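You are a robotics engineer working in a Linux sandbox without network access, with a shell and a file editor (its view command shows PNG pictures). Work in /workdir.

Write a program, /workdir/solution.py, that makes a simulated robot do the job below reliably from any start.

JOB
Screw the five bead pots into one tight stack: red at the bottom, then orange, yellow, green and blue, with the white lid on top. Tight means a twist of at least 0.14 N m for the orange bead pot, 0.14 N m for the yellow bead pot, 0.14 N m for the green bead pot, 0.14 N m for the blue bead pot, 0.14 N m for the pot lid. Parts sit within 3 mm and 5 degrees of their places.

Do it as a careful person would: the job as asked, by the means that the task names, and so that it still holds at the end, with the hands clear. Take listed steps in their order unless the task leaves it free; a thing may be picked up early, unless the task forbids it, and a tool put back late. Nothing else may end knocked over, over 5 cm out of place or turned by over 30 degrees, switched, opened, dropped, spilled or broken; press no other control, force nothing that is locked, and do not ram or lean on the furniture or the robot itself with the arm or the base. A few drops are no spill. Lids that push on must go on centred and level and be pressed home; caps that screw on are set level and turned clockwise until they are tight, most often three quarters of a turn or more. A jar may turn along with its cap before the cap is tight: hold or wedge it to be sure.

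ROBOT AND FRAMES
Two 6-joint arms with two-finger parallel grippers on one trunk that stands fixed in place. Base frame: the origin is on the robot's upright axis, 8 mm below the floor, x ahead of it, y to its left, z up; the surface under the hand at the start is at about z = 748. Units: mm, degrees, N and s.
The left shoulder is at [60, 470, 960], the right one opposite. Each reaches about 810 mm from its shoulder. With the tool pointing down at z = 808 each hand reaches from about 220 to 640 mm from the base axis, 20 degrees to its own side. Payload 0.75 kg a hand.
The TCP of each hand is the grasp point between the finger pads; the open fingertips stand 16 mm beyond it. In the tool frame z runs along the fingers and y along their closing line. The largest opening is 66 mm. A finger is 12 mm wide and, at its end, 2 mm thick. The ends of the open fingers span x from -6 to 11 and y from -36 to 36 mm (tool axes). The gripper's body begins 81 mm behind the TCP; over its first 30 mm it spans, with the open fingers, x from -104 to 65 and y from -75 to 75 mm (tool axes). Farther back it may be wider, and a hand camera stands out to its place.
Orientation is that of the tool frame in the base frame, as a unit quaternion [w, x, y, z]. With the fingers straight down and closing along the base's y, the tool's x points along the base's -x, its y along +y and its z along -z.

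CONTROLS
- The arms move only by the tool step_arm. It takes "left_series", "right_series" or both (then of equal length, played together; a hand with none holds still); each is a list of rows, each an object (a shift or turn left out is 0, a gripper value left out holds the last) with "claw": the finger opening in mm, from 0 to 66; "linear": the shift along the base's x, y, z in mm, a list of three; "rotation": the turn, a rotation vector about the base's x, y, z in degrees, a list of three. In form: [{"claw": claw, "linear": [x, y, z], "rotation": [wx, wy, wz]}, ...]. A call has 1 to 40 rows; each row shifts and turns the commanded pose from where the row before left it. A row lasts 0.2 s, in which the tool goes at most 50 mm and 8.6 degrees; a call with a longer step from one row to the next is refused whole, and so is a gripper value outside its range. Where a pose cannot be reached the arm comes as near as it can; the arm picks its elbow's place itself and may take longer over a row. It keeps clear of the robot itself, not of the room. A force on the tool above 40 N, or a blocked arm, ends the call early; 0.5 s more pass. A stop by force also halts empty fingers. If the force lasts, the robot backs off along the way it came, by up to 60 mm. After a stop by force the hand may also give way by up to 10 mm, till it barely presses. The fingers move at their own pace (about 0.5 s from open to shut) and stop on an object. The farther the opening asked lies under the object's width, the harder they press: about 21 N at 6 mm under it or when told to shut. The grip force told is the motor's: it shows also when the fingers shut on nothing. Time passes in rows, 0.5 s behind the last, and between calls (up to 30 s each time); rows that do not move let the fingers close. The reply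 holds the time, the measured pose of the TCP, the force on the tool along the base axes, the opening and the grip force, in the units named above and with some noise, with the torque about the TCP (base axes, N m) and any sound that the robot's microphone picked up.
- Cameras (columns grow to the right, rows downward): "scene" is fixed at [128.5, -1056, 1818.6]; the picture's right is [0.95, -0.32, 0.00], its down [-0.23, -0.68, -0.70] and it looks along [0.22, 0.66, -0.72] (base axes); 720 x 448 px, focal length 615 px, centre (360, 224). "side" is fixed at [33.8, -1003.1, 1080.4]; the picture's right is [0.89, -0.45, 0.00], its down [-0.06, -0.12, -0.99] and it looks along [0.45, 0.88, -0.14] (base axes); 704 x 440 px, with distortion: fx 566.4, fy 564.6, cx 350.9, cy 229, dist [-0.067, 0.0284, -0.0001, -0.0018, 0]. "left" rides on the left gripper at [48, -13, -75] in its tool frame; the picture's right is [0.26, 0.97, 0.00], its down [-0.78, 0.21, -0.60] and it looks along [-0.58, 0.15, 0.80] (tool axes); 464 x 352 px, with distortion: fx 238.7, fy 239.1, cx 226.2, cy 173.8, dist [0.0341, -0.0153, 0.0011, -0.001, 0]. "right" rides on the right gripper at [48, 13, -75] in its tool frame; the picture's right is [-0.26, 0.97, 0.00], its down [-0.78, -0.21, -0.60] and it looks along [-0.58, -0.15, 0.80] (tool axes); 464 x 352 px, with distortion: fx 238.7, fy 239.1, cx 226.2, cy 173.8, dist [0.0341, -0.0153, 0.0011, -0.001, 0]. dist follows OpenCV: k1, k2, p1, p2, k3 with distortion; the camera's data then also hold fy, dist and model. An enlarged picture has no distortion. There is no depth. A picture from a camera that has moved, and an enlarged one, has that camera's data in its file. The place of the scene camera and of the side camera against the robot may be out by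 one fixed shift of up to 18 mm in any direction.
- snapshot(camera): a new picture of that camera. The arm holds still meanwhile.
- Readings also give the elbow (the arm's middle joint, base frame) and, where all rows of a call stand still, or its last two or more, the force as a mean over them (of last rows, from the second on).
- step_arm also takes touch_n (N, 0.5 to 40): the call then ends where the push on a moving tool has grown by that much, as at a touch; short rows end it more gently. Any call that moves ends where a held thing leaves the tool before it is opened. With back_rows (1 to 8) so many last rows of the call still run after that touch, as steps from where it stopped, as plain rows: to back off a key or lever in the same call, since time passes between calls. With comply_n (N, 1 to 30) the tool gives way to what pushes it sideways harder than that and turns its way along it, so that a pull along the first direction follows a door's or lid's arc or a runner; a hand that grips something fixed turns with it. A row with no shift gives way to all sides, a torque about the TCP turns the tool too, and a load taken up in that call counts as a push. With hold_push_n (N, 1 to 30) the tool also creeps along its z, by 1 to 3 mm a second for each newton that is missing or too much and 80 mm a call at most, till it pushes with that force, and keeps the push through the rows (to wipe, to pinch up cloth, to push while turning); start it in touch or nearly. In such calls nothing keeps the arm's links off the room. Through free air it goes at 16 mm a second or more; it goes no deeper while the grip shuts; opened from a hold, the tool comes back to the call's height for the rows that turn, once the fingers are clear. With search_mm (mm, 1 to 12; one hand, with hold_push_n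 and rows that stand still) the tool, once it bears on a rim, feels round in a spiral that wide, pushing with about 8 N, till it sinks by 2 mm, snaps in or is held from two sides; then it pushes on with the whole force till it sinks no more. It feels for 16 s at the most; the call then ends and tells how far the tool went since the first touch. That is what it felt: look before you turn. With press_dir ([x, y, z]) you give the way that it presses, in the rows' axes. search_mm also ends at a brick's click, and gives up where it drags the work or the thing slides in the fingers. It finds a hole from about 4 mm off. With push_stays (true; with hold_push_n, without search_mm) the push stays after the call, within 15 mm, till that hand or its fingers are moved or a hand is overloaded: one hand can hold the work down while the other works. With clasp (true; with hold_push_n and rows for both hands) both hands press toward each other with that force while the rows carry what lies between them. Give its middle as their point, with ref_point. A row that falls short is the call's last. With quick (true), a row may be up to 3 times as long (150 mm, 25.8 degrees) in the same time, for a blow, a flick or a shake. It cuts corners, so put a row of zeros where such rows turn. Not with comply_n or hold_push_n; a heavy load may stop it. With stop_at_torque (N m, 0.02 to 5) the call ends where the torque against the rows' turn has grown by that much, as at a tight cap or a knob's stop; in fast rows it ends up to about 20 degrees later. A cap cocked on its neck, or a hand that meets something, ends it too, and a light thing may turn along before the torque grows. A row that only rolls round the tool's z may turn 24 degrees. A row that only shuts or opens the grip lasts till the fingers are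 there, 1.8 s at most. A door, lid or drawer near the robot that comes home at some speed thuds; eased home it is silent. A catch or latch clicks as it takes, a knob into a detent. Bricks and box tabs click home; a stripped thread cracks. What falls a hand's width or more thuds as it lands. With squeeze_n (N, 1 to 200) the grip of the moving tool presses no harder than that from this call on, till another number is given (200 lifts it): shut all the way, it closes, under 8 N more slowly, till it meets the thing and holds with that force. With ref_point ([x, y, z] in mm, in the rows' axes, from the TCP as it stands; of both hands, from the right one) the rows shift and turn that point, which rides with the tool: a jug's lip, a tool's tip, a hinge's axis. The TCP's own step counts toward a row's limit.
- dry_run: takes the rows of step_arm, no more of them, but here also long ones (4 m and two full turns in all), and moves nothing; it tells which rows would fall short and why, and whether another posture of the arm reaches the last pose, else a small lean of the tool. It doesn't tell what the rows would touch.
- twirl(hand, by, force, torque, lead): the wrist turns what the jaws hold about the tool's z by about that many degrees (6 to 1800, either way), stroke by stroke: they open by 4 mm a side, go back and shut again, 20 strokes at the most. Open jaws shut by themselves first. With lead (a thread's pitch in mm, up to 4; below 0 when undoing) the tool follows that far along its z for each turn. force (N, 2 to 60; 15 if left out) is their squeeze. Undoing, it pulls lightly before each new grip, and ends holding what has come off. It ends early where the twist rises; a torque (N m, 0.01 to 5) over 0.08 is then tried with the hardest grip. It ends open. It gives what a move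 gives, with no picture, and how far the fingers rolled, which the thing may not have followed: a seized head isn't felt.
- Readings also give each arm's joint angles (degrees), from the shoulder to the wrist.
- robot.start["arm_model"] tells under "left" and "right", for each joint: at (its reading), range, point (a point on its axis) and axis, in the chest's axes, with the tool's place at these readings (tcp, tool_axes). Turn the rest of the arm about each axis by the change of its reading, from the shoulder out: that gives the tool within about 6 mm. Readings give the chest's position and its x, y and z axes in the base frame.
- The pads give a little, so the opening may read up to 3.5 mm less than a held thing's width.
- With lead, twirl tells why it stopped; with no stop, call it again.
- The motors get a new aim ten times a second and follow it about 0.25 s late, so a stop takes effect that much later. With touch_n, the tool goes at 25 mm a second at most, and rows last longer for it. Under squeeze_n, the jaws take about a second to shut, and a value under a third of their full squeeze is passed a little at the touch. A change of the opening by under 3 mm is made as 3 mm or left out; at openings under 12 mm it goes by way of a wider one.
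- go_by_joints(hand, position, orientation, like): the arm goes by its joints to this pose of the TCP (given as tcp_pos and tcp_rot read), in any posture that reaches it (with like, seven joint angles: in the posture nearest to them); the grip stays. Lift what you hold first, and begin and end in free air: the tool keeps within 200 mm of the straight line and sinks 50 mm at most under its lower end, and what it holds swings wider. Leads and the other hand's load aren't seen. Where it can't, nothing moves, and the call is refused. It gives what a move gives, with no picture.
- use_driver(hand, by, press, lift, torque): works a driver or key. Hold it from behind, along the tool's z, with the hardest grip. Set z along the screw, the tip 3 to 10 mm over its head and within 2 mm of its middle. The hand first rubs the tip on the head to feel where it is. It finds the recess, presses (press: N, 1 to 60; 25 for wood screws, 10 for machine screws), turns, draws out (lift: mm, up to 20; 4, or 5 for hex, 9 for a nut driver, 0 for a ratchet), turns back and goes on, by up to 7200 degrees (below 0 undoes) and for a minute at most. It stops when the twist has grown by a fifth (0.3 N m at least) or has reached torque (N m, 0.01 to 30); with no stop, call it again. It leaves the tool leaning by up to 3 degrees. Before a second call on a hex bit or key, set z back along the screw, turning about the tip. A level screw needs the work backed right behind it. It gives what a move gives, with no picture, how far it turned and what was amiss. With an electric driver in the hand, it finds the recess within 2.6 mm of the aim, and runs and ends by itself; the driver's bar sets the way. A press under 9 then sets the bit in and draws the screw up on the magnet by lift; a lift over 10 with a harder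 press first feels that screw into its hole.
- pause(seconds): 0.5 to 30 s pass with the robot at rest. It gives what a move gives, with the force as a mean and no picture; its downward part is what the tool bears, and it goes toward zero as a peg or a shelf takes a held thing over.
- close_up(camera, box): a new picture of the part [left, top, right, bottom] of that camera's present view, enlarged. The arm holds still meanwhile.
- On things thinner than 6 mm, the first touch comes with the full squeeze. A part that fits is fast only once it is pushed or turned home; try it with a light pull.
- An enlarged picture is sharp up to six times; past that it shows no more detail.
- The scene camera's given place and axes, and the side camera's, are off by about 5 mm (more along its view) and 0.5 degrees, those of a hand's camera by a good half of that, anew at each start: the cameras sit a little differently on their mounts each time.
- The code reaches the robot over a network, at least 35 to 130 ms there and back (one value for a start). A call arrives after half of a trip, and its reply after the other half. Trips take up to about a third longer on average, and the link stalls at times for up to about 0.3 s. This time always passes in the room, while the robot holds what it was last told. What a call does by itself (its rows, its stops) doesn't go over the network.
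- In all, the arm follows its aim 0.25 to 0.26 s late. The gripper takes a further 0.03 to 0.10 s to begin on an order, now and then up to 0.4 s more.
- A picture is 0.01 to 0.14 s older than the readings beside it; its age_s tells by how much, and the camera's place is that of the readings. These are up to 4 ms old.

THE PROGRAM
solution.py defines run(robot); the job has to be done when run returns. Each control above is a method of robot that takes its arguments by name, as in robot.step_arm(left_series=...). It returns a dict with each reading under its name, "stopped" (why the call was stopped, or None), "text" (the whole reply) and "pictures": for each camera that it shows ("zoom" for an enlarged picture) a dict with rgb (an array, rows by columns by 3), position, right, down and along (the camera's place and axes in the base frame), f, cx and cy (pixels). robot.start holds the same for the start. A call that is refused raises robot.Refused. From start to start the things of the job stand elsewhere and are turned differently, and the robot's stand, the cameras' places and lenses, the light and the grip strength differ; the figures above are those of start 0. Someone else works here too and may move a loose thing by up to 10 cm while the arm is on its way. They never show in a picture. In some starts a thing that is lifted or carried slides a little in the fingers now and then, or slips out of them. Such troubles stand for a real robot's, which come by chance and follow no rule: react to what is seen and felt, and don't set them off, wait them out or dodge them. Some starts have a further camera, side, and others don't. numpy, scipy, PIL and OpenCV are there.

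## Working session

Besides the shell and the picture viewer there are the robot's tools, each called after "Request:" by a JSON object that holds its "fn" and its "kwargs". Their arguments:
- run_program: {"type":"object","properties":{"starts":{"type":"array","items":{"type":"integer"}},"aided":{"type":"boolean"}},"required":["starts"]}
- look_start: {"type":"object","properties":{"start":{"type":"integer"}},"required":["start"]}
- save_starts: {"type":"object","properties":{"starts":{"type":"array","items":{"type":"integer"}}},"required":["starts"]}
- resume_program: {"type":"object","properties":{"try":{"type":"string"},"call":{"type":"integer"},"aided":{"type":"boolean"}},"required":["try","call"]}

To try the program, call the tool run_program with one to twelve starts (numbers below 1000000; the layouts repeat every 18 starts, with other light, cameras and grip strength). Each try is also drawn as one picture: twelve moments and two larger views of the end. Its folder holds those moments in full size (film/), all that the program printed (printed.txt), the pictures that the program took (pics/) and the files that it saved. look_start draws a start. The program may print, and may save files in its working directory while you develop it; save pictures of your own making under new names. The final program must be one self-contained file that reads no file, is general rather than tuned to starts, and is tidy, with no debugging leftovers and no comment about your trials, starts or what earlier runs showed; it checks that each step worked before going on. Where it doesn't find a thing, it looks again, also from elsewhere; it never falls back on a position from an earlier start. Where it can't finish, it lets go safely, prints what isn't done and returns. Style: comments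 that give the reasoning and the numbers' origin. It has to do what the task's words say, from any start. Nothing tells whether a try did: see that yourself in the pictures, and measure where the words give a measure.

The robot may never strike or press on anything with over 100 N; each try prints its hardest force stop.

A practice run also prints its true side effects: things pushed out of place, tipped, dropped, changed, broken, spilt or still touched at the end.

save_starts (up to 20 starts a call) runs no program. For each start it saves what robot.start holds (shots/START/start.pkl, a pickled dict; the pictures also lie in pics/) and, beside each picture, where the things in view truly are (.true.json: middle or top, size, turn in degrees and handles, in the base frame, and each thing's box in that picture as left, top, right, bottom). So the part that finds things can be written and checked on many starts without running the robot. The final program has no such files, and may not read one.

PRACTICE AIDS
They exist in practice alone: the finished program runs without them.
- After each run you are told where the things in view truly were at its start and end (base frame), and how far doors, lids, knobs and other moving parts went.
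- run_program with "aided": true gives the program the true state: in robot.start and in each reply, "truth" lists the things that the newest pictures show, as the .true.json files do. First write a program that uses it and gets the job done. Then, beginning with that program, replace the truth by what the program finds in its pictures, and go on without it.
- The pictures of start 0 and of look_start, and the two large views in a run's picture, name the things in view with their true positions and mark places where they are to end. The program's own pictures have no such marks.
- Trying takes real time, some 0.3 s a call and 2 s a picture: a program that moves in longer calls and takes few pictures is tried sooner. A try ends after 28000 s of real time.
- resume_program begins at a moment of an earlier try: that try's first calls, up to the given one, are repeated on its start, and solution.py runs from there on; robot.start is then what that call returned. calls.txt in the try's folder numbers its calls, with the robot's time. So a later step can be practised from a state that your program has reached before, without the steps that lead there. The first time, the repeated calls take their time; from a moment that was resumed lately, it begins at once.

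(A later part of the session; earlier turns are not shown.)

```bash
cd /workdir && sed -n 900,1389p solution.py
```

```text
                  for part in PARTS[3:]]
        found = sum(others, sorted(warm, key=lambda blob: blob[1]))
        if len(found) == len(PARTS) and all(flat_distance(a[0], b[0]) > 40
                                            for a, b in itertools.combinations(found, 2)):
            for part, (foot, hue) in zip(PARTS, found):
                self.feet[part], self.hues[part] = grounded(foot), hue

    def seen(self, part, foot):
        """Note where a part is. One pot of the stack tells where all of them are."""
        self.feet[part] = foot
        for storey, pot in enumerate(self.stack if part in self.stack else []):
            self.feet[pot] = foot + (storey - self.stack.index(part)) * STOREY * Z

    def sight(self, part, on_top=False):
        """Look from where the hand is for a part: in the stack, else on top of it or on the ground."""
        storey = self.stack.index(part) if part in self.stack else len(self.stack) if on_top else 0
        for foot, hue in blobs(self.arm.look(), part, storey * STOREY):
            named = part == "lid" or part == min(POTS, key=lambda pot: abs(wrap(hue - self.hues[pot])))
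            if named and (part in self.stack or on_top or self.room(foot, part) > 10):
                self.seen(part, grounded(foot) + storey * STOREY * Z)
                return True
        return False

    def search(self, part):
        """Find a part that is not where it was, looking from one place after another."""
        for *position, direction, lean in SURVEY + [(-150, 260, 250, 90, 0)]:  # at last beyond the board's end
            for arm in sorted(self.arms, key=lambda arm: arm is not self.arm):
                self.use(arm)
                place = np.array([position[0], position[1] * arm.side, max(position[2], self.top() + 70)])
                twist = arm.twist_toward(place, direction * arm.side)
                self.travel(arm.within_reach(np.r_[place, twist, lean])[:3], twist, lean)
                if self.sight(part):
                    return
        raise Trouble(f"the {name(part)} is nowhere to be seen")

    # ---- taking and putting

    def grip_point(self, arm, part, twist, lean):
        """Where the TCP goes to grip a part: deep for carrying, less so where another pot is below it."""
        foot = self.feet[part]
        axes = arm.axes_at(np.r_[foot, twist, lean])
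        if part == "lid":  # so low a part is placed against the fingertips, which must clear what is below
            return foot + Z * (6.5 if self.on_stack(foot) else 3 + lean / 10) - axes @ [1, 0, 16]
        return foot + Z * (18 if self.on_stack(foot) else 14 + lean / 10) - axes @ PADS

    def plan(self, part, arms):
        """The arm, twist and lean with which to grip a part: as upright as reach and room allow."""
        arms = sorted(arms, key=lambda arm: flat_distance(arm.shoulder(), self.feet[part]))
        for need, lean, arm, twist in itertools.product((8, 2), (0, *range(10, 46, 5)), arms,
                                                        sorted(range(-STROKE, STROKE + 1, 20), key=abs)):
            if self.fits(arm, np.r_[self.grip_point(arm, part, twist, lean), twist, lean], part, need):
                return arm, twist, lean
        raise Trouble(f"neither hand can get at the {name(part)}")

    def hover(self, part, twist, lean):
        """Go to just short of a grip."""
        stance = np.r_[self.grip_point(self.arm, part, twist, lean), twist, lean]
        stance[:3] += self.arm.axes_at(stance) @ HOVER
        self.travel(self.arm.within_reach(stance)[:3], twist, lean)

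    def approach(self, part, arms):
        """Bring a hand over a part, which someone may move meanwhile. False if it does not stand upright."""
        for attempt in range(3):
            if attempt == 2 or attempt == 1 and not self.sight(part, self.on_stack(self.feet[part])):
                self.search(part)
            guess = self.feet[part]
            arm, twist, lean = self.plan(part, arms)
            self.use(arm)
            self.hover(part, twist, lean)
            # Nearly all of an upright pot's outline shows from here; one upside down matches three quarters.
            foot = locate(arm.zoom(guess), part, guess, 12, level=part == "lid" and self.on_stack(guess),
                          share=0.6 if part == "lid" else 0.8)
            if foot is not None and abs(foot[2] - guess[2]) < BOARD_HEIGHT + 3:
                if guess[2] > STOREY / 2 and not self.on_stack(foot):  # the stack was moved with the part on it
                    self.seen("red", grounded(foot))
                self.seen(part, foot)
                return True
        return False

    def grasp(self, part, point):
        """Close the fingers on a part with the TCP at `point`."""
        arm = self.arm
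        axes = arm.axes_at(np.r_[point, arm.stance[3:]])
        arm.move(point - 40 * axes[:, 2])
        arm.move(point - 5 * axes[:, 2], step=8)
        arm.settle(point)
        arm.grip(0)
        self.part, self.held, self.refuge = part, (self.feet[part] - arm.pose()[0]) @ axes, self.feet[part]
        if not arm.holds():
            raise Trouble(f"the fingers missed the {name(part)}")

    def take(self, part):
        """Grip the upright part that the hand is over."""
        self.grasp(part, self.grip_point(self.arm, part, *self.arm.stance[3:]))

    def held_foot(self):
        """Where the held part's foot is now."""
        tcp, axes = self.arm.pose()
        return tcp + axes @ self.held

    def check_held(self, part, *others):
        """See how the part sits in the fingers; it may have slid down. The view also shows `others`."""
        view = self.arm.zoom(self.held_foot(), *others)
        foot = locate(view, part, self.held_foot() - 3 * Z, 7, level=False)
        if foot is None or not self.arm.holds():
            raise Trouble(f"the {name(part)} has slipped")
        self.feet[part], self.held = foot, (foot - view.tcp) @ view.tool
        return view

    def carry(self, part, foot):
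        """Carry the held part to just above a place: low, round the others, or if need be over them."""
        arm = self.arm
        twist, lean = arm.stance[3:]
        here, there = np.r_[self.feet[part][:2], CARRY_HEIGHT], np.r_[foot[:2], CARRY_HEIGHT]

        def stance(place):
            return np.r_[place - arm.axes_at(np.r_[place, twist, lean]) @ self.held, twist, lean]

        def cost(corner):
            """The way's length, in which a millimetre too close to another part counts as fifty."""
            way = np.concatenate([np.linspace(np.r_[end[:2], corner[2]], corner, 12)[1:] for end in (here, there)])
            hand = np.array([s[:3] + HAND_POINTS @ arm.axes_at(s).T for s in map(stance, way)])
            rim = way[:, None] + RADIUS * spokes(X, 165, 12) - 6 * Z
            # From the table it has to go high: if it slid down, it would catch the board's edge.
            climb = grounded(rim)[..., 2].max() - grounded(here)[2]
            lack = max(8 - self.room(rim, part), 2 - self.room(hand, part), climb + CARRY_HEIGHT - corner[2], 0)
            return flat_distance(here, corner) + flat_distance(corner, there) + 5 * corner[2] + 50 * lack

        corners = [(here + there) / 2 + step
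                   for step in itertools.product(range(-90, 91, 30), range(-120, 121, 30), (0, 36))]
        corner = next((c for c in sorted(corners, key=cost) if arm.solve(stance(c), 2) is not None), there)
        arm.move(stance(np.r_[here[:2], corner[2]])[:3], step=5)
        for place in (corner, np.r_[there[:2], corner[2]]):
            arm.move(stance(place)[:3])
        self.refuge = foot

    def let_go(self):
        """Open the hand and draw it back to where the camera shows the part."""
        arm = self.arm
        arm.press(0)
        arm.grip(OPEN)
        self.part = None
        arm.move(arm.within_reach(arm.stance + np.r_[arm.axes_at(arm.stance) @ HOVER, 0, 0])[:3], step=10)

    def set_down(self):
        """Stand the held part on its refuge, unless it is down already, and let go."""
        arm = self.arm
        point = self.refuge - arm.axes_at(np.r_[self.refuge, arm.stance[3:]]) @ self.held
        if arm.stance[2] > point[2] + 2:
            arm.move(np.r_[point[:2], arm.stance[2]])
            arm.move(point + 4 * Z, step=10)
            arm.move(point - 1.5 * Z, step=1.5)
        self.seen(self.part, np.r_[self.held_foot()[:2], self.refuge[2]])
        self.let_go()

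    def free_place(self, part, *angles):
        """The nearest free place where the hand fits as it is, upright, and at these twists and leans."""
        arm, foot = self.arm, self.feet[part]
        places = grounded(np.array([(x, y) for x in (-190, -170, -150, *range(-70, 71, 20))
                                    for y in range(-240, 241, 20)], float))
        angles = [arm.stance[3:], (arm.stance[3], 0), (0, 0), *angles]
        taken = [self.site, self.feet["red"]] if self.stack else []
        nearest = sorted(places, key=lambda place: flat_distance(place, foot) + 200 * (place[2] > foot[2] + 4))
        for need, place in itertools.product((15, 5), nearest):
            if (self.room(place, part) > RADIUS + 2 * need and all(flat_distance(place, p) > BESIDE for p in taken)
                    and arm.solve(np.r_[place + 70 * Z, 0, 0], 8) is not None
                    and all(self.fits(arm, np.r_[place + 25 * Z, pair], part, need) for pair in angles)):
                return place
        raise Trouble("there is no free place")

    def stand_up(self, pot):
        """Stand a pot that lies or leans after a fall on a free place. Upside down it takes two goes."""
        guess, views = self.feet[pot] + 20 * Z, []
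        for twist in (-110, 0, 110):
            stance = np.r_[guess[:2], max(90, self.top() + POT_HEIGHT + 30), twist, 0]
            stance[:3] += 0.5 * stance[2] * self.arm.axes_at(stance)[:, 0]  # aslant, so that the band shows
            self.travel(self.arm.within_reach(stance)[:3], twist)
            views.append(self.arm.look())
        middle, tilt, direction = fit_pose(views, pot, guess)
        self.feet[pot] = grounded(middle)
        # The hand leans with the pot to grip it, as far as it can, and the other way to let go.
        leans = min(tilt / 2, 25), 0, -20, -35
        for first, arm, sign in itertools.product(leans, self.arms[::self.arm.side], (1, -1)):
            twist = wrap(arm.heading(middle) - direction + 90 - 90 * sign)
            axes = arm.axes_at(np.r_[middle, twist, -sign * first])
            if self.fits(arm, np.r_[middle - axes @ PADS, twist, -sign * first], pot, 2):
                break
        else:
            raise Trouble(f"neither hand can get at the fallen {name(pot)}")
        self.use(arm)
        self.travel(middle - 60 * axes[:, 2], twist, -sign * min(first, 0))
        arm.move(arm.stance[:3], lean=-sign * first)
        self.grasp(pot, middle - axes @ PADS)
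        last = min(tilt - first, 48)  # any further, the hand's body nears the ground
        outward = 0 if sign > 0 else np.copysign(STROKE, twist)  # the arm follows that lean most easily
        place = self.free_place(pot, (outward, sign * last))
        self.carry(pot, place)
        for angles in ((twist, 0), (outward, 0), (outward, sign * last)):
            pads = arm.axes_at(np.r_[place, angles]) @ PADS
            arm.move(place + 40 * Z - pads, *angles)
        rest = np.radians(tilt - first - last)  # from up to 55 deg it rocks upright by itself
        arm.move(place + (POT_HEIGHT / 2 * abs(np.cos(rest)) + RADIUS * abs(np.sin(rest))) * Z - pads, step=3)
        self.feet[pot] = place
        self.let_go()

    # ---- screwing

    def bring(self):
        """Raise the held part from beside the stack and go over it, with the wrist wound back."""
        arm, seat = self.arm, self.feet[self.stack[-1]]
        arm.roll(-STROKE - arm.stance[3])
        axes = arm.axes_at(np.r_[seat, -STROKE, 0])
        # 27 mm clear is more than a pot can slide down in the fingers. 3 mm toward the camera's
        # side, the held part does not hide the band below.
        over = seat + (POT_HEIGHT + 27) * Z - axes @ self.held + 3 * axes[:, 0]
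        arm.move(np.r_[arm.stance[:2], over[2]])
        arm.move(over)

    def pot_under(self, view, foot):
        """The foot of the stack's top pot, looked for right under a part; None if it is not there."""
        pot = self.stack[-1]
        return locate(view, pot, np.r_[foot[:2], self.feet[pot][2]], 5, cover=foot)

    def start_thread(self, part):
        """See to it that the held part sits in its thread, which catches within 2 mm and then centres it."""
        arm, below = self.arm, self.stack[-1]
        for _ in range(6):
            view = self.check_held(part, self.feet[below])
            seat = locate(view, below, self.feet[below], 5, cover=self.feet[part])
            if seat is None:
                seat = self.pot_under(view, self.feet[part])
            if seat is not None:
                self.seen(below, seat)
                self.refuge = seat + POT_HEIGHT * Z
            if self.feet[part][2] < self.top() + 5:
                if seat is not None and flat_distance(self.feet[part], seat) < 1.7:  # the error of sight
                    return
                arm.press(0)
                arm.move(arm.stance[:3] + 7 * Z, step=2)
            elif seat is None:
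                self.sight(below)
                self.refuge = self.free_place(part)
                raise Trouble("the stack is no longer under the hand")
            point = self.feet[below] + POT_HEIGHT * Z - arm.axes_at(arm.stance) @ self.held
            arm.settle(point + 7 * Z)  # tremor and the error in height must not let it drag the stack
            arm.move(point - Z, step=1.5)
            arm.press(LIGHT_PRESS)
        raise Trouble(f"the {name(part)}'s thread does not catch")

    def inspect(self, part):
        """Look, with the hand drawn back, where the stack has got to. False if the part on top is cocked."""
        foot, below = self.feet[part], self.stack[-1]
        view = self.arm.zoom(foot, foot - STOREY * Z)
        found = axis = locate(view, part, foot, 9, level=part == "lid")
        if part == "lid":  # the band under it stands out much better
            guesses = [foot] if found is None else [foot, found]
            axis = next((np.r_[pot[:2], foot[2]] for guess in guesses
                         if (pot := self.pot_under(view, guess)) is not None), None)
        if axis is None:
            raise Trouble(f"the {name(part)} is not seen on the stack")
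        self.seen(below, np.r_[axis[:2], self.feet[below][2]])
        self.feet[part] = axis
        # A cocked lid hangs 3 mm and more aside; the error of sight is half of that.
        return found is None or flat_distance(found, axis) < 2.6

    def release(self, part):
        """Let go of the part on top, and see that it is still there. False if it is cocked."""
        self.feet[part] = self.held_foot()
        self.let_go()
        return self.inspect(part)

    def regrip(self, part):
        """Wind the wrist back and grip the part on top afresh, and that part alone."""
        self.arm.roll(-STROKE - self.arm.stance[3])
        for _ in range(4):
            self.take(part)
            self.check_held(part)
            if self.held[2] > 21:  # the fingertips' 16 mm, and 5 for the error of a depth seen in one picture
                return
            self.let_go()
        raise Trouble(f"the fingertips reach past the {name(part)}")

    def inch(self, end):
        """Turn on to a twist of the hand, the slower the tighter; yields each step's angle and torques."""
        arm, step = self.arm, 3
        while arm.stance[3] + step <= end:
            arm.roll(step)
            twist, bending = arm.torques()
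            yield step, twist, bending
            step = 12 if twist < SEATED else 5 if twist < 0.17 else 3

    def make_snug(self):
        """Press firmly and turn on until the twist has risen. False if the stroke ends before that."""
        arm, past = self.arm, 0
        arm.press(FIRM_PRESS * arm.read("gripper_force"))
        for step, twist, _ in self.inch(STROKE):
            past += step * (twist > SEATED)
            # Once the thread holds harder than the table, the stack walks on its edge and drags the hand.
            if past > 25 or np.linalg.norm(arm.pose()[0] - arm.stance[:3]) > 3:
                return True
        return False

    def screw(self, part):
        """Screw the held part down stroke by stroke, while the hand presses the stack on the table."""
        self.arm.press(LIGHT_PRESS)  # under which nothing can be overtightened
        self.arm.roll(STROKE - self.arm.stance[3])
        self.release(part)
        for _ in range(3):
            self.regrip(part)
            self.start_thread(part)
            self.arm.press(LIGHT_PRESS)
            self.arm.roll(200)  # with the first stroke, just short of the thread's end
            snug = part == "lid" or self.make_snug()  # pressed firmly, the fingertips would slide past the lid
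            straight = self.release(part)
            if snug and straight:
                return
        if not straight:
            raise Trouble(f"the {name(part)} sits cocked")
        print(f"The {name(part)} is centred but does not feel snug; the last tightening will test it.")

    @staticmethod
    def holding_stance(helper, foot, back, up):
        """The second hand's stance at the red pot, or so far back and up from there.

        It comes along the strip of table between the board and the robot. At a lean of 59 deg its
        camera clears the table and its body the stack, and the pads are on the red pot alone.
        """
        position = foot + [0, (back + 6) * helper.side, up + 23.5]
        return position, helper.twist_toward(position, -90 * helper.side), 59

    def hold_red(self, helper, foot):
        """Steer the second hand to the red pot by its own camera and grip it. Gives the foot as it sees it."""
        for back in (20, 0):
            above = foot + STOREY * Z
            foot = locate(helper.zoom(foot, above), "red", foot, 12, level=False, cover=above)
            if foot is None:
                raise Trouble("the second hand does not see the red pot")
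            helper.move(*self.holding_stance(helper, foot, back, 0.3 * back), step=5)
            helper.settle(helper.stance[:3])
        helper.grip(0)
        if not helper.holds():
            raise Trouble("the second hand missed the red pot")
        helper.press(0)
        return foot

    def turn_to_stop(self, first):
        """Turn the lid of the held stack for one short stroke, or to the stop. Gives each step's twist."""
        self.arm.roll(first - self.arm.stance[3])
        self.take("lid")
        self.arm.press(3)
        twists = []
        for _, twist, bending in self.inch(first + 60):
            twists.append(twist)
            # Bent between the hands, the threads bind with up to 0.6 of the bending moment.
            # Weak fingers slip before the limit, and then creep off sideways.
            if twist - 0.6 * bending > 0.34 or flat_distance(self.arm.pose()[0], self.arm.stance) > 4:
                break
        self.release("lid")
        return twists

    def tighten_all(self):
        """Turn the lid, and through it every thread, to the stop while the other hand holds the red pot."""
        helper, foot = self.arms[self.arm is self.arms[0]], grounded(self.feet["red"])
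        # That hand's body comes within 8 mm of the lid, so the fingers keep 60 deg and more from its side.
        first = self.arm.twist_toward(foot, 90 * helper.side + 30)
        self.hover("lid", first, 0)
        helper.swing(*self.holding_stance(helper, foot, 150, 80))
        try:
            helper.move(*self.holding_stance(helper, foot, 45, 18))
            foot = self.hold_red(helper, foot)
            self.inspect("lid")
            twists = [0]
            for _ in range(14):
                before, twists = twists[-1], self.turn_to_stop(first)
                # A thread that binds feels tight too, so a fresh grip has to meet the stop again
                # within the three steps that take up the give of pads and wrists. 0.3 N m is twice
                # what the job asks, and more than a thread takes while it still turns.
                if min(before, max(twists[:3])) > 0.3:
                    return
            raise Trouble("the threads do not come to their stop")
        finally:
            self.recover()
            helper.press(0)
            helper.grip(OPEN)
            helper.move(*self.holding_stance(helper, foot, 45, 18), step=8)
            helper.move(*self.holding_stance(helper, foot, 150, 80))
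            helper.swing(helper.park(), 0, 0)

    # ---- the whole

    def check_stack(self, arm):
        """Let an arm look at the stack, and put it back on its site if it has been pushed away."""
        top = self.stack[-1]
        for _ in range(3):
            if not self.approach(top, [arm]):
                raise Trouble("the stack does not stand")
            over = np.r_[self.feet[top][:2], self.top() + 60, 0, 0]
            if flat_distance(over, self.site) < (15 if arm.solve(over, 2) is None else 45):
                return
            self.take(top)
            self.refuge = self.feet[top] + self.site - grounded(self.feet[top])
            arm.move(arm.stance[:3] + 6 * Z, step=2)
            self.set_down()
        raise Trouble("the stack does not stay within reach")

    def add(self, part):
        """One attempt to put a part in its place. It may end with the part merely stood on a handier spot."""
        arm, _, lean = self.plan(part, self.arms)
        if self.stack and not lean and not self.on_stack(self.feet[part]):
            self.check_stack(arm)  # with the arm that will screw: the two calibrations differ by some millimetres
        if not self.approach(part, self.arms):
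            if part == "lid":
                raise Trouble("the lid does not lie flat")
            return self.stand_up(part)
        self.take(part)
        if part == "red":
            self.carry(part, self.site)
            self.check_held(part)
            self.set_down()
            if not self.approach(part, self.arms):
                return self.stand_up(part)
        else:
            if not self.on_stack(self.feet[part]):
                lean, depth = self.arm.stance[4], self.held[2]
                beside = grounded(self.feet["red"] + BESIDE * self.arm.side * Y)
                self.carry(part, self.free_place(part) if lean else beside)
                self.check_held(part)
                if lean or self.arm is not arm or self.held[2] > depth + (3 if part == "lid" else 6):
                    return self.set_down()  # to be gripped afresh, from straight above
                self.bring()
            self.start_thread(part)
            self.screw(part)
        if part == "lid":
            self.tighten_all()
            if not self.inspect(part):
                raise Trouble("the lid sits cocked")
        self.stack.append(part)

    def recover(self):
        """After trouble, get the hand empty and clear, and note where to look for what it held."""
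        if self.part is None:
            return
        if self.arm.holds():
            return self.set_down()
        foot = self.held_foot()
        if self.part not in self.stack:
            self.feet[self.part] = np.r_[foot[:2], self.top()] if self.on_stack(foot) else grounded(foot)
        self.let_go()

    def work(self):
        """Build the stack from the bottom up."""
        self.prepare()
        for part in PARTS:
            doubts = 0  # signs that the part is not where it is thought to be
            for _ in range(12):
                try:
                    self.recover()
                    if doubts >= 2:
                        doubts = 0
                        self.search(part)
                    self.add(part)
                except Trouble as trouble:
                    print(f"Trying again: {trouble}.")
                    if not self.on_stack(self.feet[part]) or self.part == part and not self.arm.holds():
                        doubts += 1
                if part in self.stack:
                    break
            else:
                self.recover()
                raise Trouble(f"too many attempts at the {name(part)}")

    def withdraw(self):
        """Leave the hands open and parked."""
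        for arm in self.arms:
            arm.grip(OPEN)
        self.use(None)


def run(robot):
    job = Job(robot)
    for step in (job.work, job.withdraw):
        try:
            step()
        except Trouble as trouble:
            print(f"Gave up: {trouble}.")
    missing = ", ".join(name(part) for part in PARTS if part not in job.stack)
    if missing:
        print(f"Not done: {missing}, and the last tightening of all threads.")
    else:
        print("The stack is complete and tight.")
```

Request:
{"fn": "run_program", "kwargs": {"starts": [72,73,74,75,76,77,78,79,80,81,82,83]}}

```text
start 72: the program ran to its end; ended at 1367 s after 1032 calls; force stops 0; side effects: none; picture: runs/054_start72/film.png
truly, at the start (base frame, mm): red bead pot middle [514.0, 17.0, 773.0], turned -90.0 degrees; orange bead pot middle [553.0, -184.0, 773.0], turned -90.0 degrees; yellow bead pot middle [484.0, 137.0, 773.0], turned -90.0 degrees; green bead pot middle [484.0, -103.0, 773.0], turned -90.0 degrees; blue bead pot middle [555.0, 216.0, 773.0], turned -90.0 degrees; pot lid middle [574.0, -59.0, 762.0], turned -90.0 degrees; bead pot board middle [514.0, 17.0, 752.0], turned -90.0 degrees
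truly, at the end (base frame, mm): red bead pot middle [329.0, -22.0, 765.0], turned 70.0 degrees; orange bead pot middle [329.0, -22.0, 793.0], turned 95.0 degrees; yellow bead pot middle [329.0, -22.0, 821.0], turned 63.0 degrees; green bead pot middle [329.0, -22.0, 849.0], turned 124.0 degrees; blue bead pot middle [329.0, -22.0, 877.0], turned 92.0 degrees; pot lid middle [329.0, -22.0, 895.0], turned 165.0 degrees
The stack is complete and tight.

start 73: the program ran to its end; ended at 1399 s after 1016 calls; force stops 0; side effects: none; picture: runs/054_start73/film.png
truly, at the start (base frame, mm): red bead pot middle [509.0, 25.0, 767.0], turned -88.0 degrees; orange bead pot middle [557.0, -173.0, 767.0], turned -88.0 degrees; yellow bead pot middle [475.0, 144.0, 767.0], turned -88.0 degrees; green bead pot middle [484.0, -96.0, 767.0], turned -88.0 degrees; blue bead pot middle [542.0, 226.0, 767.0], turned -88.0 degrees; pot lid middle [572.0, -48.0, 756.0], turned -88.0 degrees; bead pot board middle [509.0, 25.0, 746.0], turned -88.0 degrees
truly, at the end (base frame, mm): red bead pot middle [318.0, -3.0, 759.0], turned 113.0 degrees; orange bead pot middle [318.0, -3.0, 787.0], turned 140.0 degrees; yellow bead pot middle [318.0, -3.0, 815.0], turned 103.0 degrees; green bead pot middle [318.0, -3.0, 843.0], turned 157.0 degrees; blue bead pot middle [318.0, -3.0, 871.0], turned 118.0 degrees; pot lid middle [318.0, -3.0, 889.0], turned -164.0 degrees
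The stack is complete and tight.

start 74: the program ran to its end; ended at 1363 s after 989 calls; force stops 0; side effects: none; picture: runs/054_start74/film.png
truly, at the start (base frame, mm): red bead pot middle [516.0, 19.0, 770.0], turned -93.0 degrees; orange bead pot middle [544.0, -183.0, 770.0], turned -93.0 degrees; yellow bead pot middle [493.0, 141.0, 770.0], turned -93.0 degrees; green bead pot middle [479.0, -99.0, 770.0], turned -93.0 degrees; blue bead pot middle [567.0, 216.0, 770.0], turned -93.0 degrees; pot lid middle [571.0, -59.0, 759.0], turned -93.0 degrees; bead pot board middle [516.0, 19.0, 749.0], turned -93.0 degrees
truly, at the end (base frame, mm): red bead pot middle [313.0, -3.0, 762.0], turned 17.0 degrees; orange bead pot middle [313.0, -3.0, 790.0], turned 40.0 degrees; yellow bead pot middle [313.0, -3.0, 818.0], turned 69.0 degrees; green bead pot middle [313.0, -3.0, 846.0], turned 149.0 degrees; blue bead pot middle [313.0, -3.0, 874.0], turned 121.0 degrees; pot lid middle [313.0, -3.0, 892.0], turned -162.0 degrees
The stack is complete and tight.

start 75: the program ran to its end; ended at 1395 s after 1041 calls; force stops 0; side effects: none; picture: runs/054_start75/film.png
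truly, at the start (base frame, mm): red bead pot middle [521.0, -4.0, 774.0], turned -94.0 degrees; orange bead pot middle [547.0, -206.0, 774.0], turned -94.0 degrees; yellow bead pot middle [500.0, 118.0, 774.0], turned -94.0 degrees; green bead pot middle [483.0, -121.0, 774.0], turned -94.0 degrees; blue bead pot middle [575.0, 193.0, 774.0], turned -94.0 degrees; pot lid middle [575.0, -83.0, 763.0], turned -94.0 degrees; brass rod middle [366.0, -887.0, 816.0], turned -95.0 degrees; brass rod middle [361.0, -935.0, 816.0], turned -95.0 degrees; rod block middle [361.0, -935.0, 766.0], turned -95.0 degrees; slate foot middle [250.0, -924.0, 770.0], turned -95.0 degrees; brass rod middle [357.0, -982.0, 816.0], turned -95.0 degrees; sun catcher board middle [250.0, -924.0, 753.0], turned -95.0 degrees; bead pot board middle [521.0, -4.0, 753.0], turned -94.0 degrees
truly, at the end (base frame, mm): red bead pot middle [339.0, -5.0, 766.0], turned 32.0 degrees; orange bead pot middle [339.0, -5.0, 794.0], turned 65.0 degrees; yellow bead pot middle [339.0, -5.0, 822.0], turned 44.0 degrees; green bead pot middle [339.0, -5.0, 850.0], turned 121.0 degrees; blue bead pot middle [339.0, -5.0, 878.0], turned 90.0 degrees; pot lid middle [339.0, -5.0, 896.0], turned -159.0 degrees
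The stack is complete and tight.

start 76: the program ran to its end; ended at 1391 s after 1077 calls; force stops 0; side effects: none; picture: runs/054_start76/film.png
truly, at the start (base frame, mm): red bead pot middle [514.0, 25.0, 774.0], turned -85.0 degrees; orange bead pot middle [570.0, -171.0, 774.0], turned -85.0 degrees; yellow bead pot middle [474.0, 142.0, 774.0], turned -85.0 degrees; green bead pot middle [494.0, -97.0, 774.0], turned -85.0 degrees; blue bead pot middle [537.0, 228.0, 774.0], turned -85.0 degrees; pot lid middle [580.0, -45.0, 764.0], turned -85.0 degrees; brass rod middle [492.0, -830.0, 817.0], turned -86.0 degrees; brass rod middle [495.0, -878.0, 817.0], turned -86.0 degrees; slate foot middle [383.0, -885.0, 771.0], turned -86.0 degrees; sun catcher board middle [383.0, -885.0, 754.0], turned -86.0 degrees; top rail middle [283.0, -891.0, 773.0], turned -86.0 degrees; rail rest middle [283.0, -891.0, 763.0], turned -86.0 degrees; rod block middle [495.0, -878.0, 767.0], turned -86.0 degrees; bead pot board middle [514.0, 25.0, 754.0], turned -85.0 degrees
truly, at the end (base frame, mm): red bead pot middle [313.0, -10.0, 766.0], turned 55.0 degrees; orange bead pot middle [313.0, -10.0, 795.0], turned 75.0 degrees; yellow bead pot middle [313.0, -10.0, 823.0], turned 72.0 degrees; green bead pot middle [313.0, -10.0, 851.0], turned 132.0 degrees; blue bead pot middle [313.0, -10.0, 879.0], turned 115.0 degrees; pot lid middle [313.0, -10.0, 897.0], turned 176.0 degrees
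The stack is complete and tight.

start 77: the program ran to its end; ended at 1403 s after 1040 calls; force stops 0; side effects: none; picture: runs/054_start77/film.png
truly, at the start (base frame, mm): red bead pot middle [535.0, -22.0, 759.0], turned -91.0 degrees; orange bead pot middle [572.0, -223.0, 759.0], turned -91.0 degrees; yellow bead pot middle [508.0, 99.0, 759.0], turned -91.0 degrees; green bead pot middle [503.0, -141.0, 759.0], turned -91.0 degrees; blue bead pot middle [579.0, 177.0, 759.0], turned -91.0 degrees; pot lid middle [594.0, -98.0, 748.0], turned -91.0 degrees; bead pot board middle [535.0, -22.0, 738.0], turned -91.0 degrees; pot stack leaflet middle [803.0, -49.0, 867.0], turned -88.0 degrees
truly, at the end (base frame, mm): red bead pot middle [323.0, 22.0, 751.0], turned -140.0 degrees; orange bead pot middle [323.0, 22.0, 779.0], turned -143.0 degrees; yellow bead pot middle [323.0, 22.0, 807.0], turned -179.0 degrees; green bead pot middle [323.0, 22.0, 835.0], turned -130.0 degrees; blue bead pot middle [323.0, 22.0, 863.0], turned 128.0 degrees; pot lid middle [323.0, 22.0, 881.0], turned -155.0 degrees
The stack is complete and tight.

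start 78: the program ran to its end; ended at 1663 s after 1300 calls; force stops 0; side effects: none; picture: runs/054_start78/film.png
truly, at the start (base frame, mm): red bead pot middle [523.0, 2.0, 761.0], turned -86.0 degrees; orange bead pot middle [578.0, -195.0, 761.0], turned -86.0 degrees; yellow bead pot middle [485.0, 119.0, 761.0], turned -86.0 degrees; green bead pot middle [502.0, -120.0, 761.0], turned -86.0 degrees; blue bead pot middle [549.0, 204.0, 761.0], turned -86.0 degrees; pot lid middle [589.0, -69.0, 750.0], turned -86.0 degrees; bead pot board middle [523.0, 2.0, 740.0], turned -86.0 degrees
truly, at the end (base frame, mm): red bead pot middle [315.0, -4.0, 753.0], turned 48.0 degrees; orange bead pot middle [315.0, -4.0, 781.0], turned 73.0 degrees; yellow bead pot middle [315.0, -4.0, 809.0], turned 104.0 degrees; green bead pot middle [315.0, -4.0, 838.0], turned 113.0 degrees; blue bead pot middle [315.0, -4.0, 866.0], turned 79.0 degrees; pot lid middle [315.0, -4.0, 883.0], turned 178.0 degrees
The stack is complete and tight.

start 79: the program ran to its end; ended at 1329 s after 1045 calls; force stops 0; side effects: none; picture: runs/054_start79/film.png
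truly, at the start (base frame, mm): red bead pot middle [504.0, 18.0, 764.0], turned -85.0 degrees; orange bead pot middle [563.0, -177.0, 764.0], turned -85.0 degrees; yellow bead pot middle [463.0, 135.0, 764.0], turned -85.0 degrees; green bead pot middle [486.0, -104.0, 764.0], turned -85.0 degrees; blue bead pot middle [525.0, 221.0, 764.0], turned -85.0 degrees; pot lid middle [571.0, -51.0, 753.0], turned -85.0 degrees; brass rod middle [464.0, -846.0, 807.0], turned -88.0 degrees; brass rod middle [466.0, -894.0, 807.0], turned -88.0 degrees; slate foot middle [355.0, -898.0, 760.0], turned -88.0 degrees; sun catcher board middle [355.0, -898.0, 743.0], turned -88.0 degrees; rod block middle [466.0, -894.0, 756.0], turned -88.0 degrees; top rail middle [255.0, -902.0, 762.0], turned -88.0 degrees; brass rod middle [468.0, -942.0, 807.0], turned -88.0 degrees; rail rest middle [255.0, -902.0, 752.0], turned -88.0 degrees; bead pot board middle [504.0, 18.0, 743.0], turned -85.0 degrees
truly, at the end (base frame, mm): red bead pot middle [323.0, -11.0, 756.0], turned 72.0 degrees; orange bead pot middle [323.0, -11.0, 784.0], turned 98.0 degrees; yellow bead pot middle [323.0, -11.0, 812.0], turned 71.0 degrees; green bead pot middle [323.0, -11.0, 841.0], turned 151.0 degrees; blue bead pot middle [323.0, -11.0, 869.0], turned 135.0 degrees; pot lid middle [323.0, -11.0, 886.0], turned -171.0 degrees
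The stack is complete and tight.

start 80: the program ran to its end; ended at 1474 s after 1088 calls; force stops 0; side effects: none; picture: runs/054_start80/film.png
truly, at the start (base frame, mm): red bead pot middle [524.0, 18.0, 759.0], turned -89.0 degrees; orange bead pot middle [568.0, -182.0, 759.0], turned -89.0 degrees; yellow bead pot middle [491.0, 137.0, 759.0], turned -89.0 degrees; green bead pot middle [496.0, -103.0, 759.0], turned -89.0 degrees; blue bead pot middle [560.0, 218.0, 759.0], turned -89.0 degrees; pot lid middle [586.0, -56.0, 748.0], turned -89.0 degrees; bead pot board middle [524.0, 18.0, 738.0], turned -89.0 degrees; pot stack leaflet middle [778.0, -6.0, 867.0], turned -87.0 degrees
truly, at the end (base frame, mm): red bead pot middle [324.0, -10.0, 751.0], turned 38.0 degrees; orange bead pot middle [324.0, -10.0, 779.0], turned 63.0 degrees; yellow bead pot middle [324.0, -10.0, 807.0], turned 65.0 degrees; green bead pot middle [324.0, -10.0, 835.0], turned 125.0 degrees; blue bead pot middle [324.0, -10.0, 864.0], turned 102.0 degrees; pot lid middle [324.0, -10.0, 881.0], turned 177.0 degrees
The stack is complete and tight.

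start 81: the program ran to its end; ended at 1335 s after 1047 calls; force stops 0; side effects: none; picture: runs/054_start81/film.png
truly, at the start (base frame, mm): red bead pot middle [500.0, 7.0, 759.0], turned -95.0 degrees; orange bead pot middle [521.0, -196.0, 759.0], turned -95.0 degrees; yellow bead pot middle [481.0, 129.0, 759.0], turned -95.0 degrees; green bead pot middle [459.0, -110.0, 759.0], turned -95.0 degrees; blue bead pot middle [558.0, 202.0, 759.0], turned -95.0 degrees; pot lid middle [553.0, -74.0, 748.0], turned -95.0 degrees; bead pot board middle [500.0, 7.0, 738.0], turned -95.0 degrees
truly, at the end (base frame, mm): red bead pot middle [328.0, -5.0, 751.0], turned -22.0 degrees; orange bead pot middle [328.0, -5.0, 779.0], turned 2.0 degrees; yellow bead pot middle [328.0, -5.0, 808.0], turned 9.0 degrees; green bead pot middle [328.0, -5.0, 836.0], turned 128.0 degrees; blue bead pot middle [328.0, -5.0, 864.0], turned 119.0 degrees; pot lid middle [328.0, -5.0, 881.0], turned -168.0 degrees
The stack is complete and tight.

start 82: the program ran to its end; ended at 1346 s after 1045 calls; force stops 0; side effects: none; picture: runs/054_start82/film.png
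truly, at the start (base frame, mm): red bead pot middle [510.0, 38.0, 758.0], turned -88.0 degrees; orange bead pot middle [556.0, -161.0, 758.0], turned -88.0 degrees; yellow bead pot middle [477.0, 157.0, 758.0], turned -88.0 degrees; green bead pot middle [484.0, -83.0, 758.0], turned -88.0 degrees; blue bead pot middle [544.0, 239.0, 758.0], turned -88.0 degrees; pot lid middle [573.0, -35.0, 747.0], turned -88.0 degrees; brass rod middle [431.0, -860.0, 800.0], turned -90.0 degrees; brass rod middle [432.0, -908.0, 800.0], turned -90.0 degrees; slate foot middle [320.0, -908.0, 754.0], turned -90.0 degrees; rod block middle [432.0, -908.0, 750.0], turned -90.0 degrees; brass rod middle [432.0, -956.0, 800.0], turned -90.0 degrees; sun catcher board middle [320.0, -908.0, 737.0], turned -90.0 degrees; top rail middle [220.0, -908.0, 756.0], turned -90.0 degrees; rail rest middle [220.0, -908.0, 746.0], turned -90.0 degrees; bead pot board middle [510.0, 38.0, 737.0], turned -88.0 degrees
truly, at the end (base frame, mm): red bead pot middle [314.0, -14.0, 750.0], turned 40.0 degrees; orange bead pot middle [314.0, -14.0, 778.0], turned 60.0 degrees; yellow bead pot middle [314.0, -14.0, 806.0], turned 40.0 degrees; green bead pot middle [314.0, -14.0, 834.0], turned 157.0 degrees; blue bead pot middle [314.0, -14.0, 863.0], turned 141.0 degrees; pot lid middle [314.0, -14.0, 880.0], turned -167.0 degrees
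The stack is complete and tight.

start 83: the program ran to its end; ended at 1297 s after 977 calls; force stops 0; side effects: none; picture: runs/054_start83/film.png
truly, at the start (base frame, mm): red bead pot middle [525.0, 28.0, 762.0], turned -87.0 degrees; orange bead pot middle [576.0, -170.0, 762.0], turned -87.0 degrees; yellow bead pot middle [489.0, 146.0, 762.0], turned -87.0 degrees; green bead pot middle [501.0, -94.0, 762.0], turned -87.0 degrees; blue bead pot middle [554.0, 229.0, 762.0], turned -87.0 degrees; pot lid middle [589.0, -44.0, 751.0], turned -87.0 degrees; bead pot board middle [525.0, 28.0, 741.0], turned -87.0 degrees; pot stack leaflet middle [772.0, 150.0, 870.0], turned -80.0 degrees
truly, at the end (base frame, mm): red bead pot middle [322.0, -22.0, 754.0], turned 139.0 degrees; orange bead pot middle [322.0, -22.0, 782.0], turned 161.0 degrees; yellow bead pot middle [322.0, -22.0, 810.0], turned 121.0 degrees; green bead pot middle [322.0, -22.0, 839.0], turned 174.0 degrees; blue bead pot middle [322.0, -22.0, 867.0], turned 141.0 degrees; pot lid middle [322.0, -22.0, 884.0], turned -157.0 degrees
The stack is complete and tight.
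```

View /workdir/runs/054_start78/film.png

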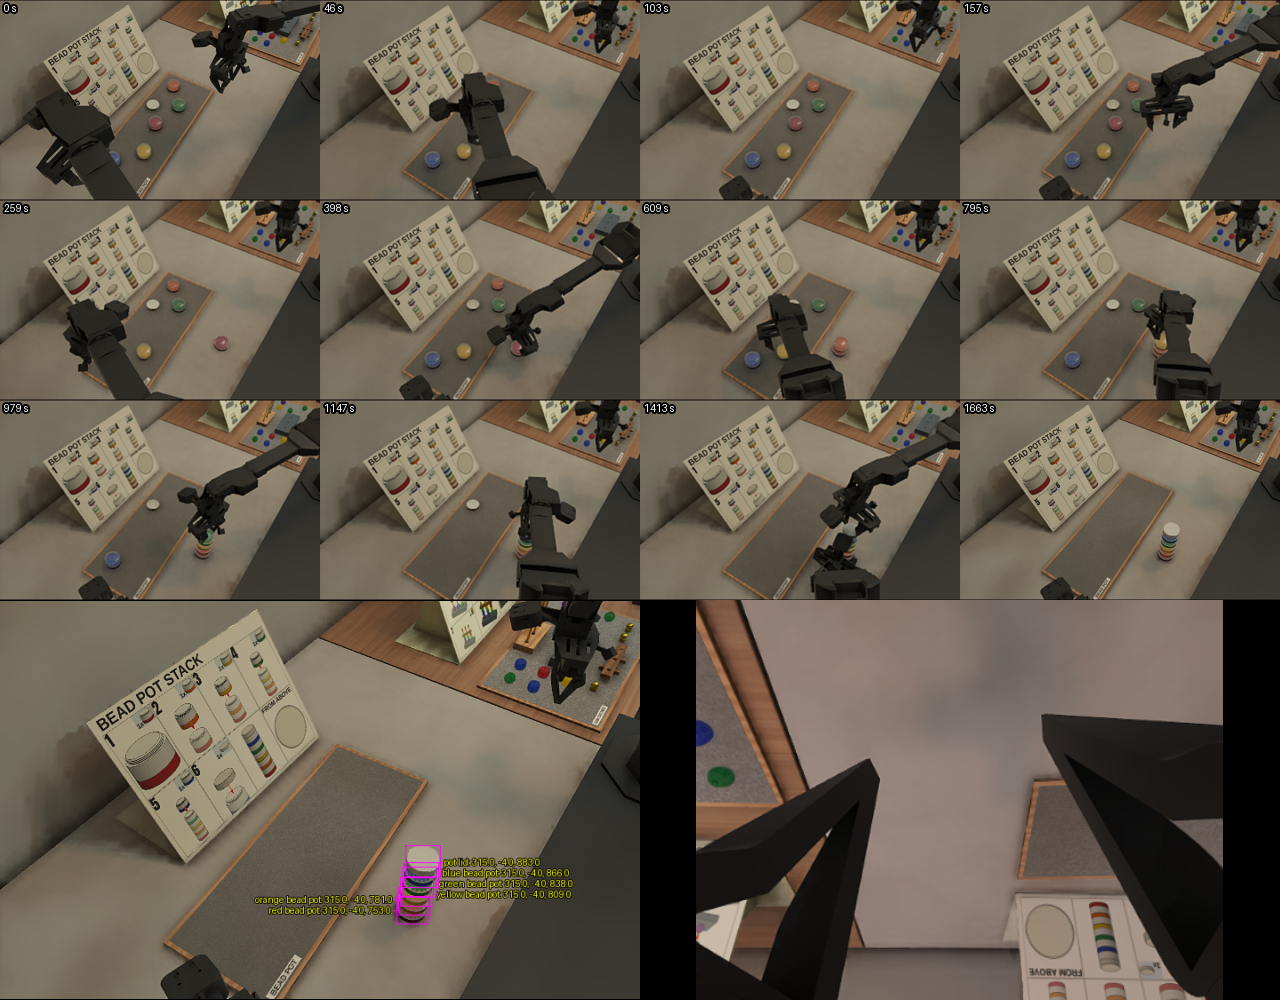

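```bash
cd /workdir && for d in runs/054_start*; do echo "== $d"; cat $d/printed.txt; done; echo; ls -d runs/049* runs/05[0-2]* | wc -l; for d in runs/049* runs/05[0-2]*; do if [ $(wc -l < $d/printed.txt) -gt 1 ]; then echo "== $d"; head -12 $d/printed.txt | cut -c1-160; fi; done; cat start0/pics/000_scene.json | head -50; ls start0/pics
```

```text
== runs/054_start72
The stack is complete and tight.
== runs/054_start73
The stack is complete and tight.
== runs/054_start74
The stack is complete and tight.
== runs/054_start75
The stack is complete and tight.
== runs/054_start76
The stack is complete and tight.
== runs/054_start77
The stack is complete and tight.
== runs/054_start78
The stack is complete and tight.
== runs/054_start79
The stack is complete and tight.
== runs/054_start80
The stack is complete and tight.
== runs/054_start81
The stack is complete and tight.
== runs/054_start82
The stack is complete and tight.
== runs/054_start83
The stack is complete and tight.

24
== runs/049_start58
Trying again: the fingers missed the blue pot.
The stack is complete and tight.
== runs/049_start59
Trying again: the right arm: stopped in row 8 (right hand): the held thing left the tool; the commanded pose is now the measured one.
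The stack is complete and tight.
== runs/049_start62
Trying again: the right arm: stopped in row 6 (right hand): the held thing left the tool; the commanded pose is now the measured one.
The stack is complete and tight.
== runs/050_start1001
Trying again: the right arm: stopped in row 10 (right hand): the held thing left the tool; the commanded pose is now the measured one.
The stack is complete and tight.
== runs/050_start300003
Trying again: the fingers missed the green pot.
The stack is complete and tight.
== runs/050_start555555
Trying again: the right arm: stopped in row 9 (right hand): the held thing left the tool; the commanded pose is now the measured one.
The stack is complete and tight.
== runs/050_start66
Trying again: the stack does not stand.
Trying again: the stack does not stand.
The yellow pot is centred but does not feel snug; the last tightening will test it.
The stack is complete and tight.
{"position": [128.5, -1056.0, 1818.6], "right": [0.9491, -0.315, 0.0], "down": [-0.2263, -0.6818, -0.6956], "along": [0.2191, 0.6602, -0.7184], "f": 615.4, "cx": 360.0, "cy": 224.0, "age_s": 0.064}000_left.json
000_left.png
000_right.json
000_right.png
000_scene.json
000_scene.png
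000_side.json
000_side.png
```

View /workdir/start0/pics/000_scene.png

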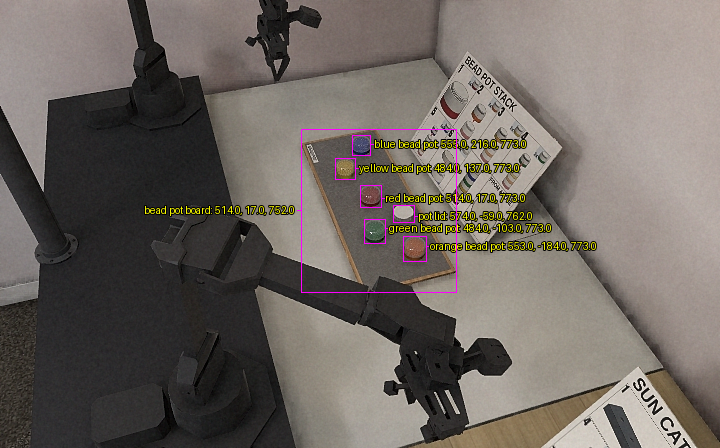

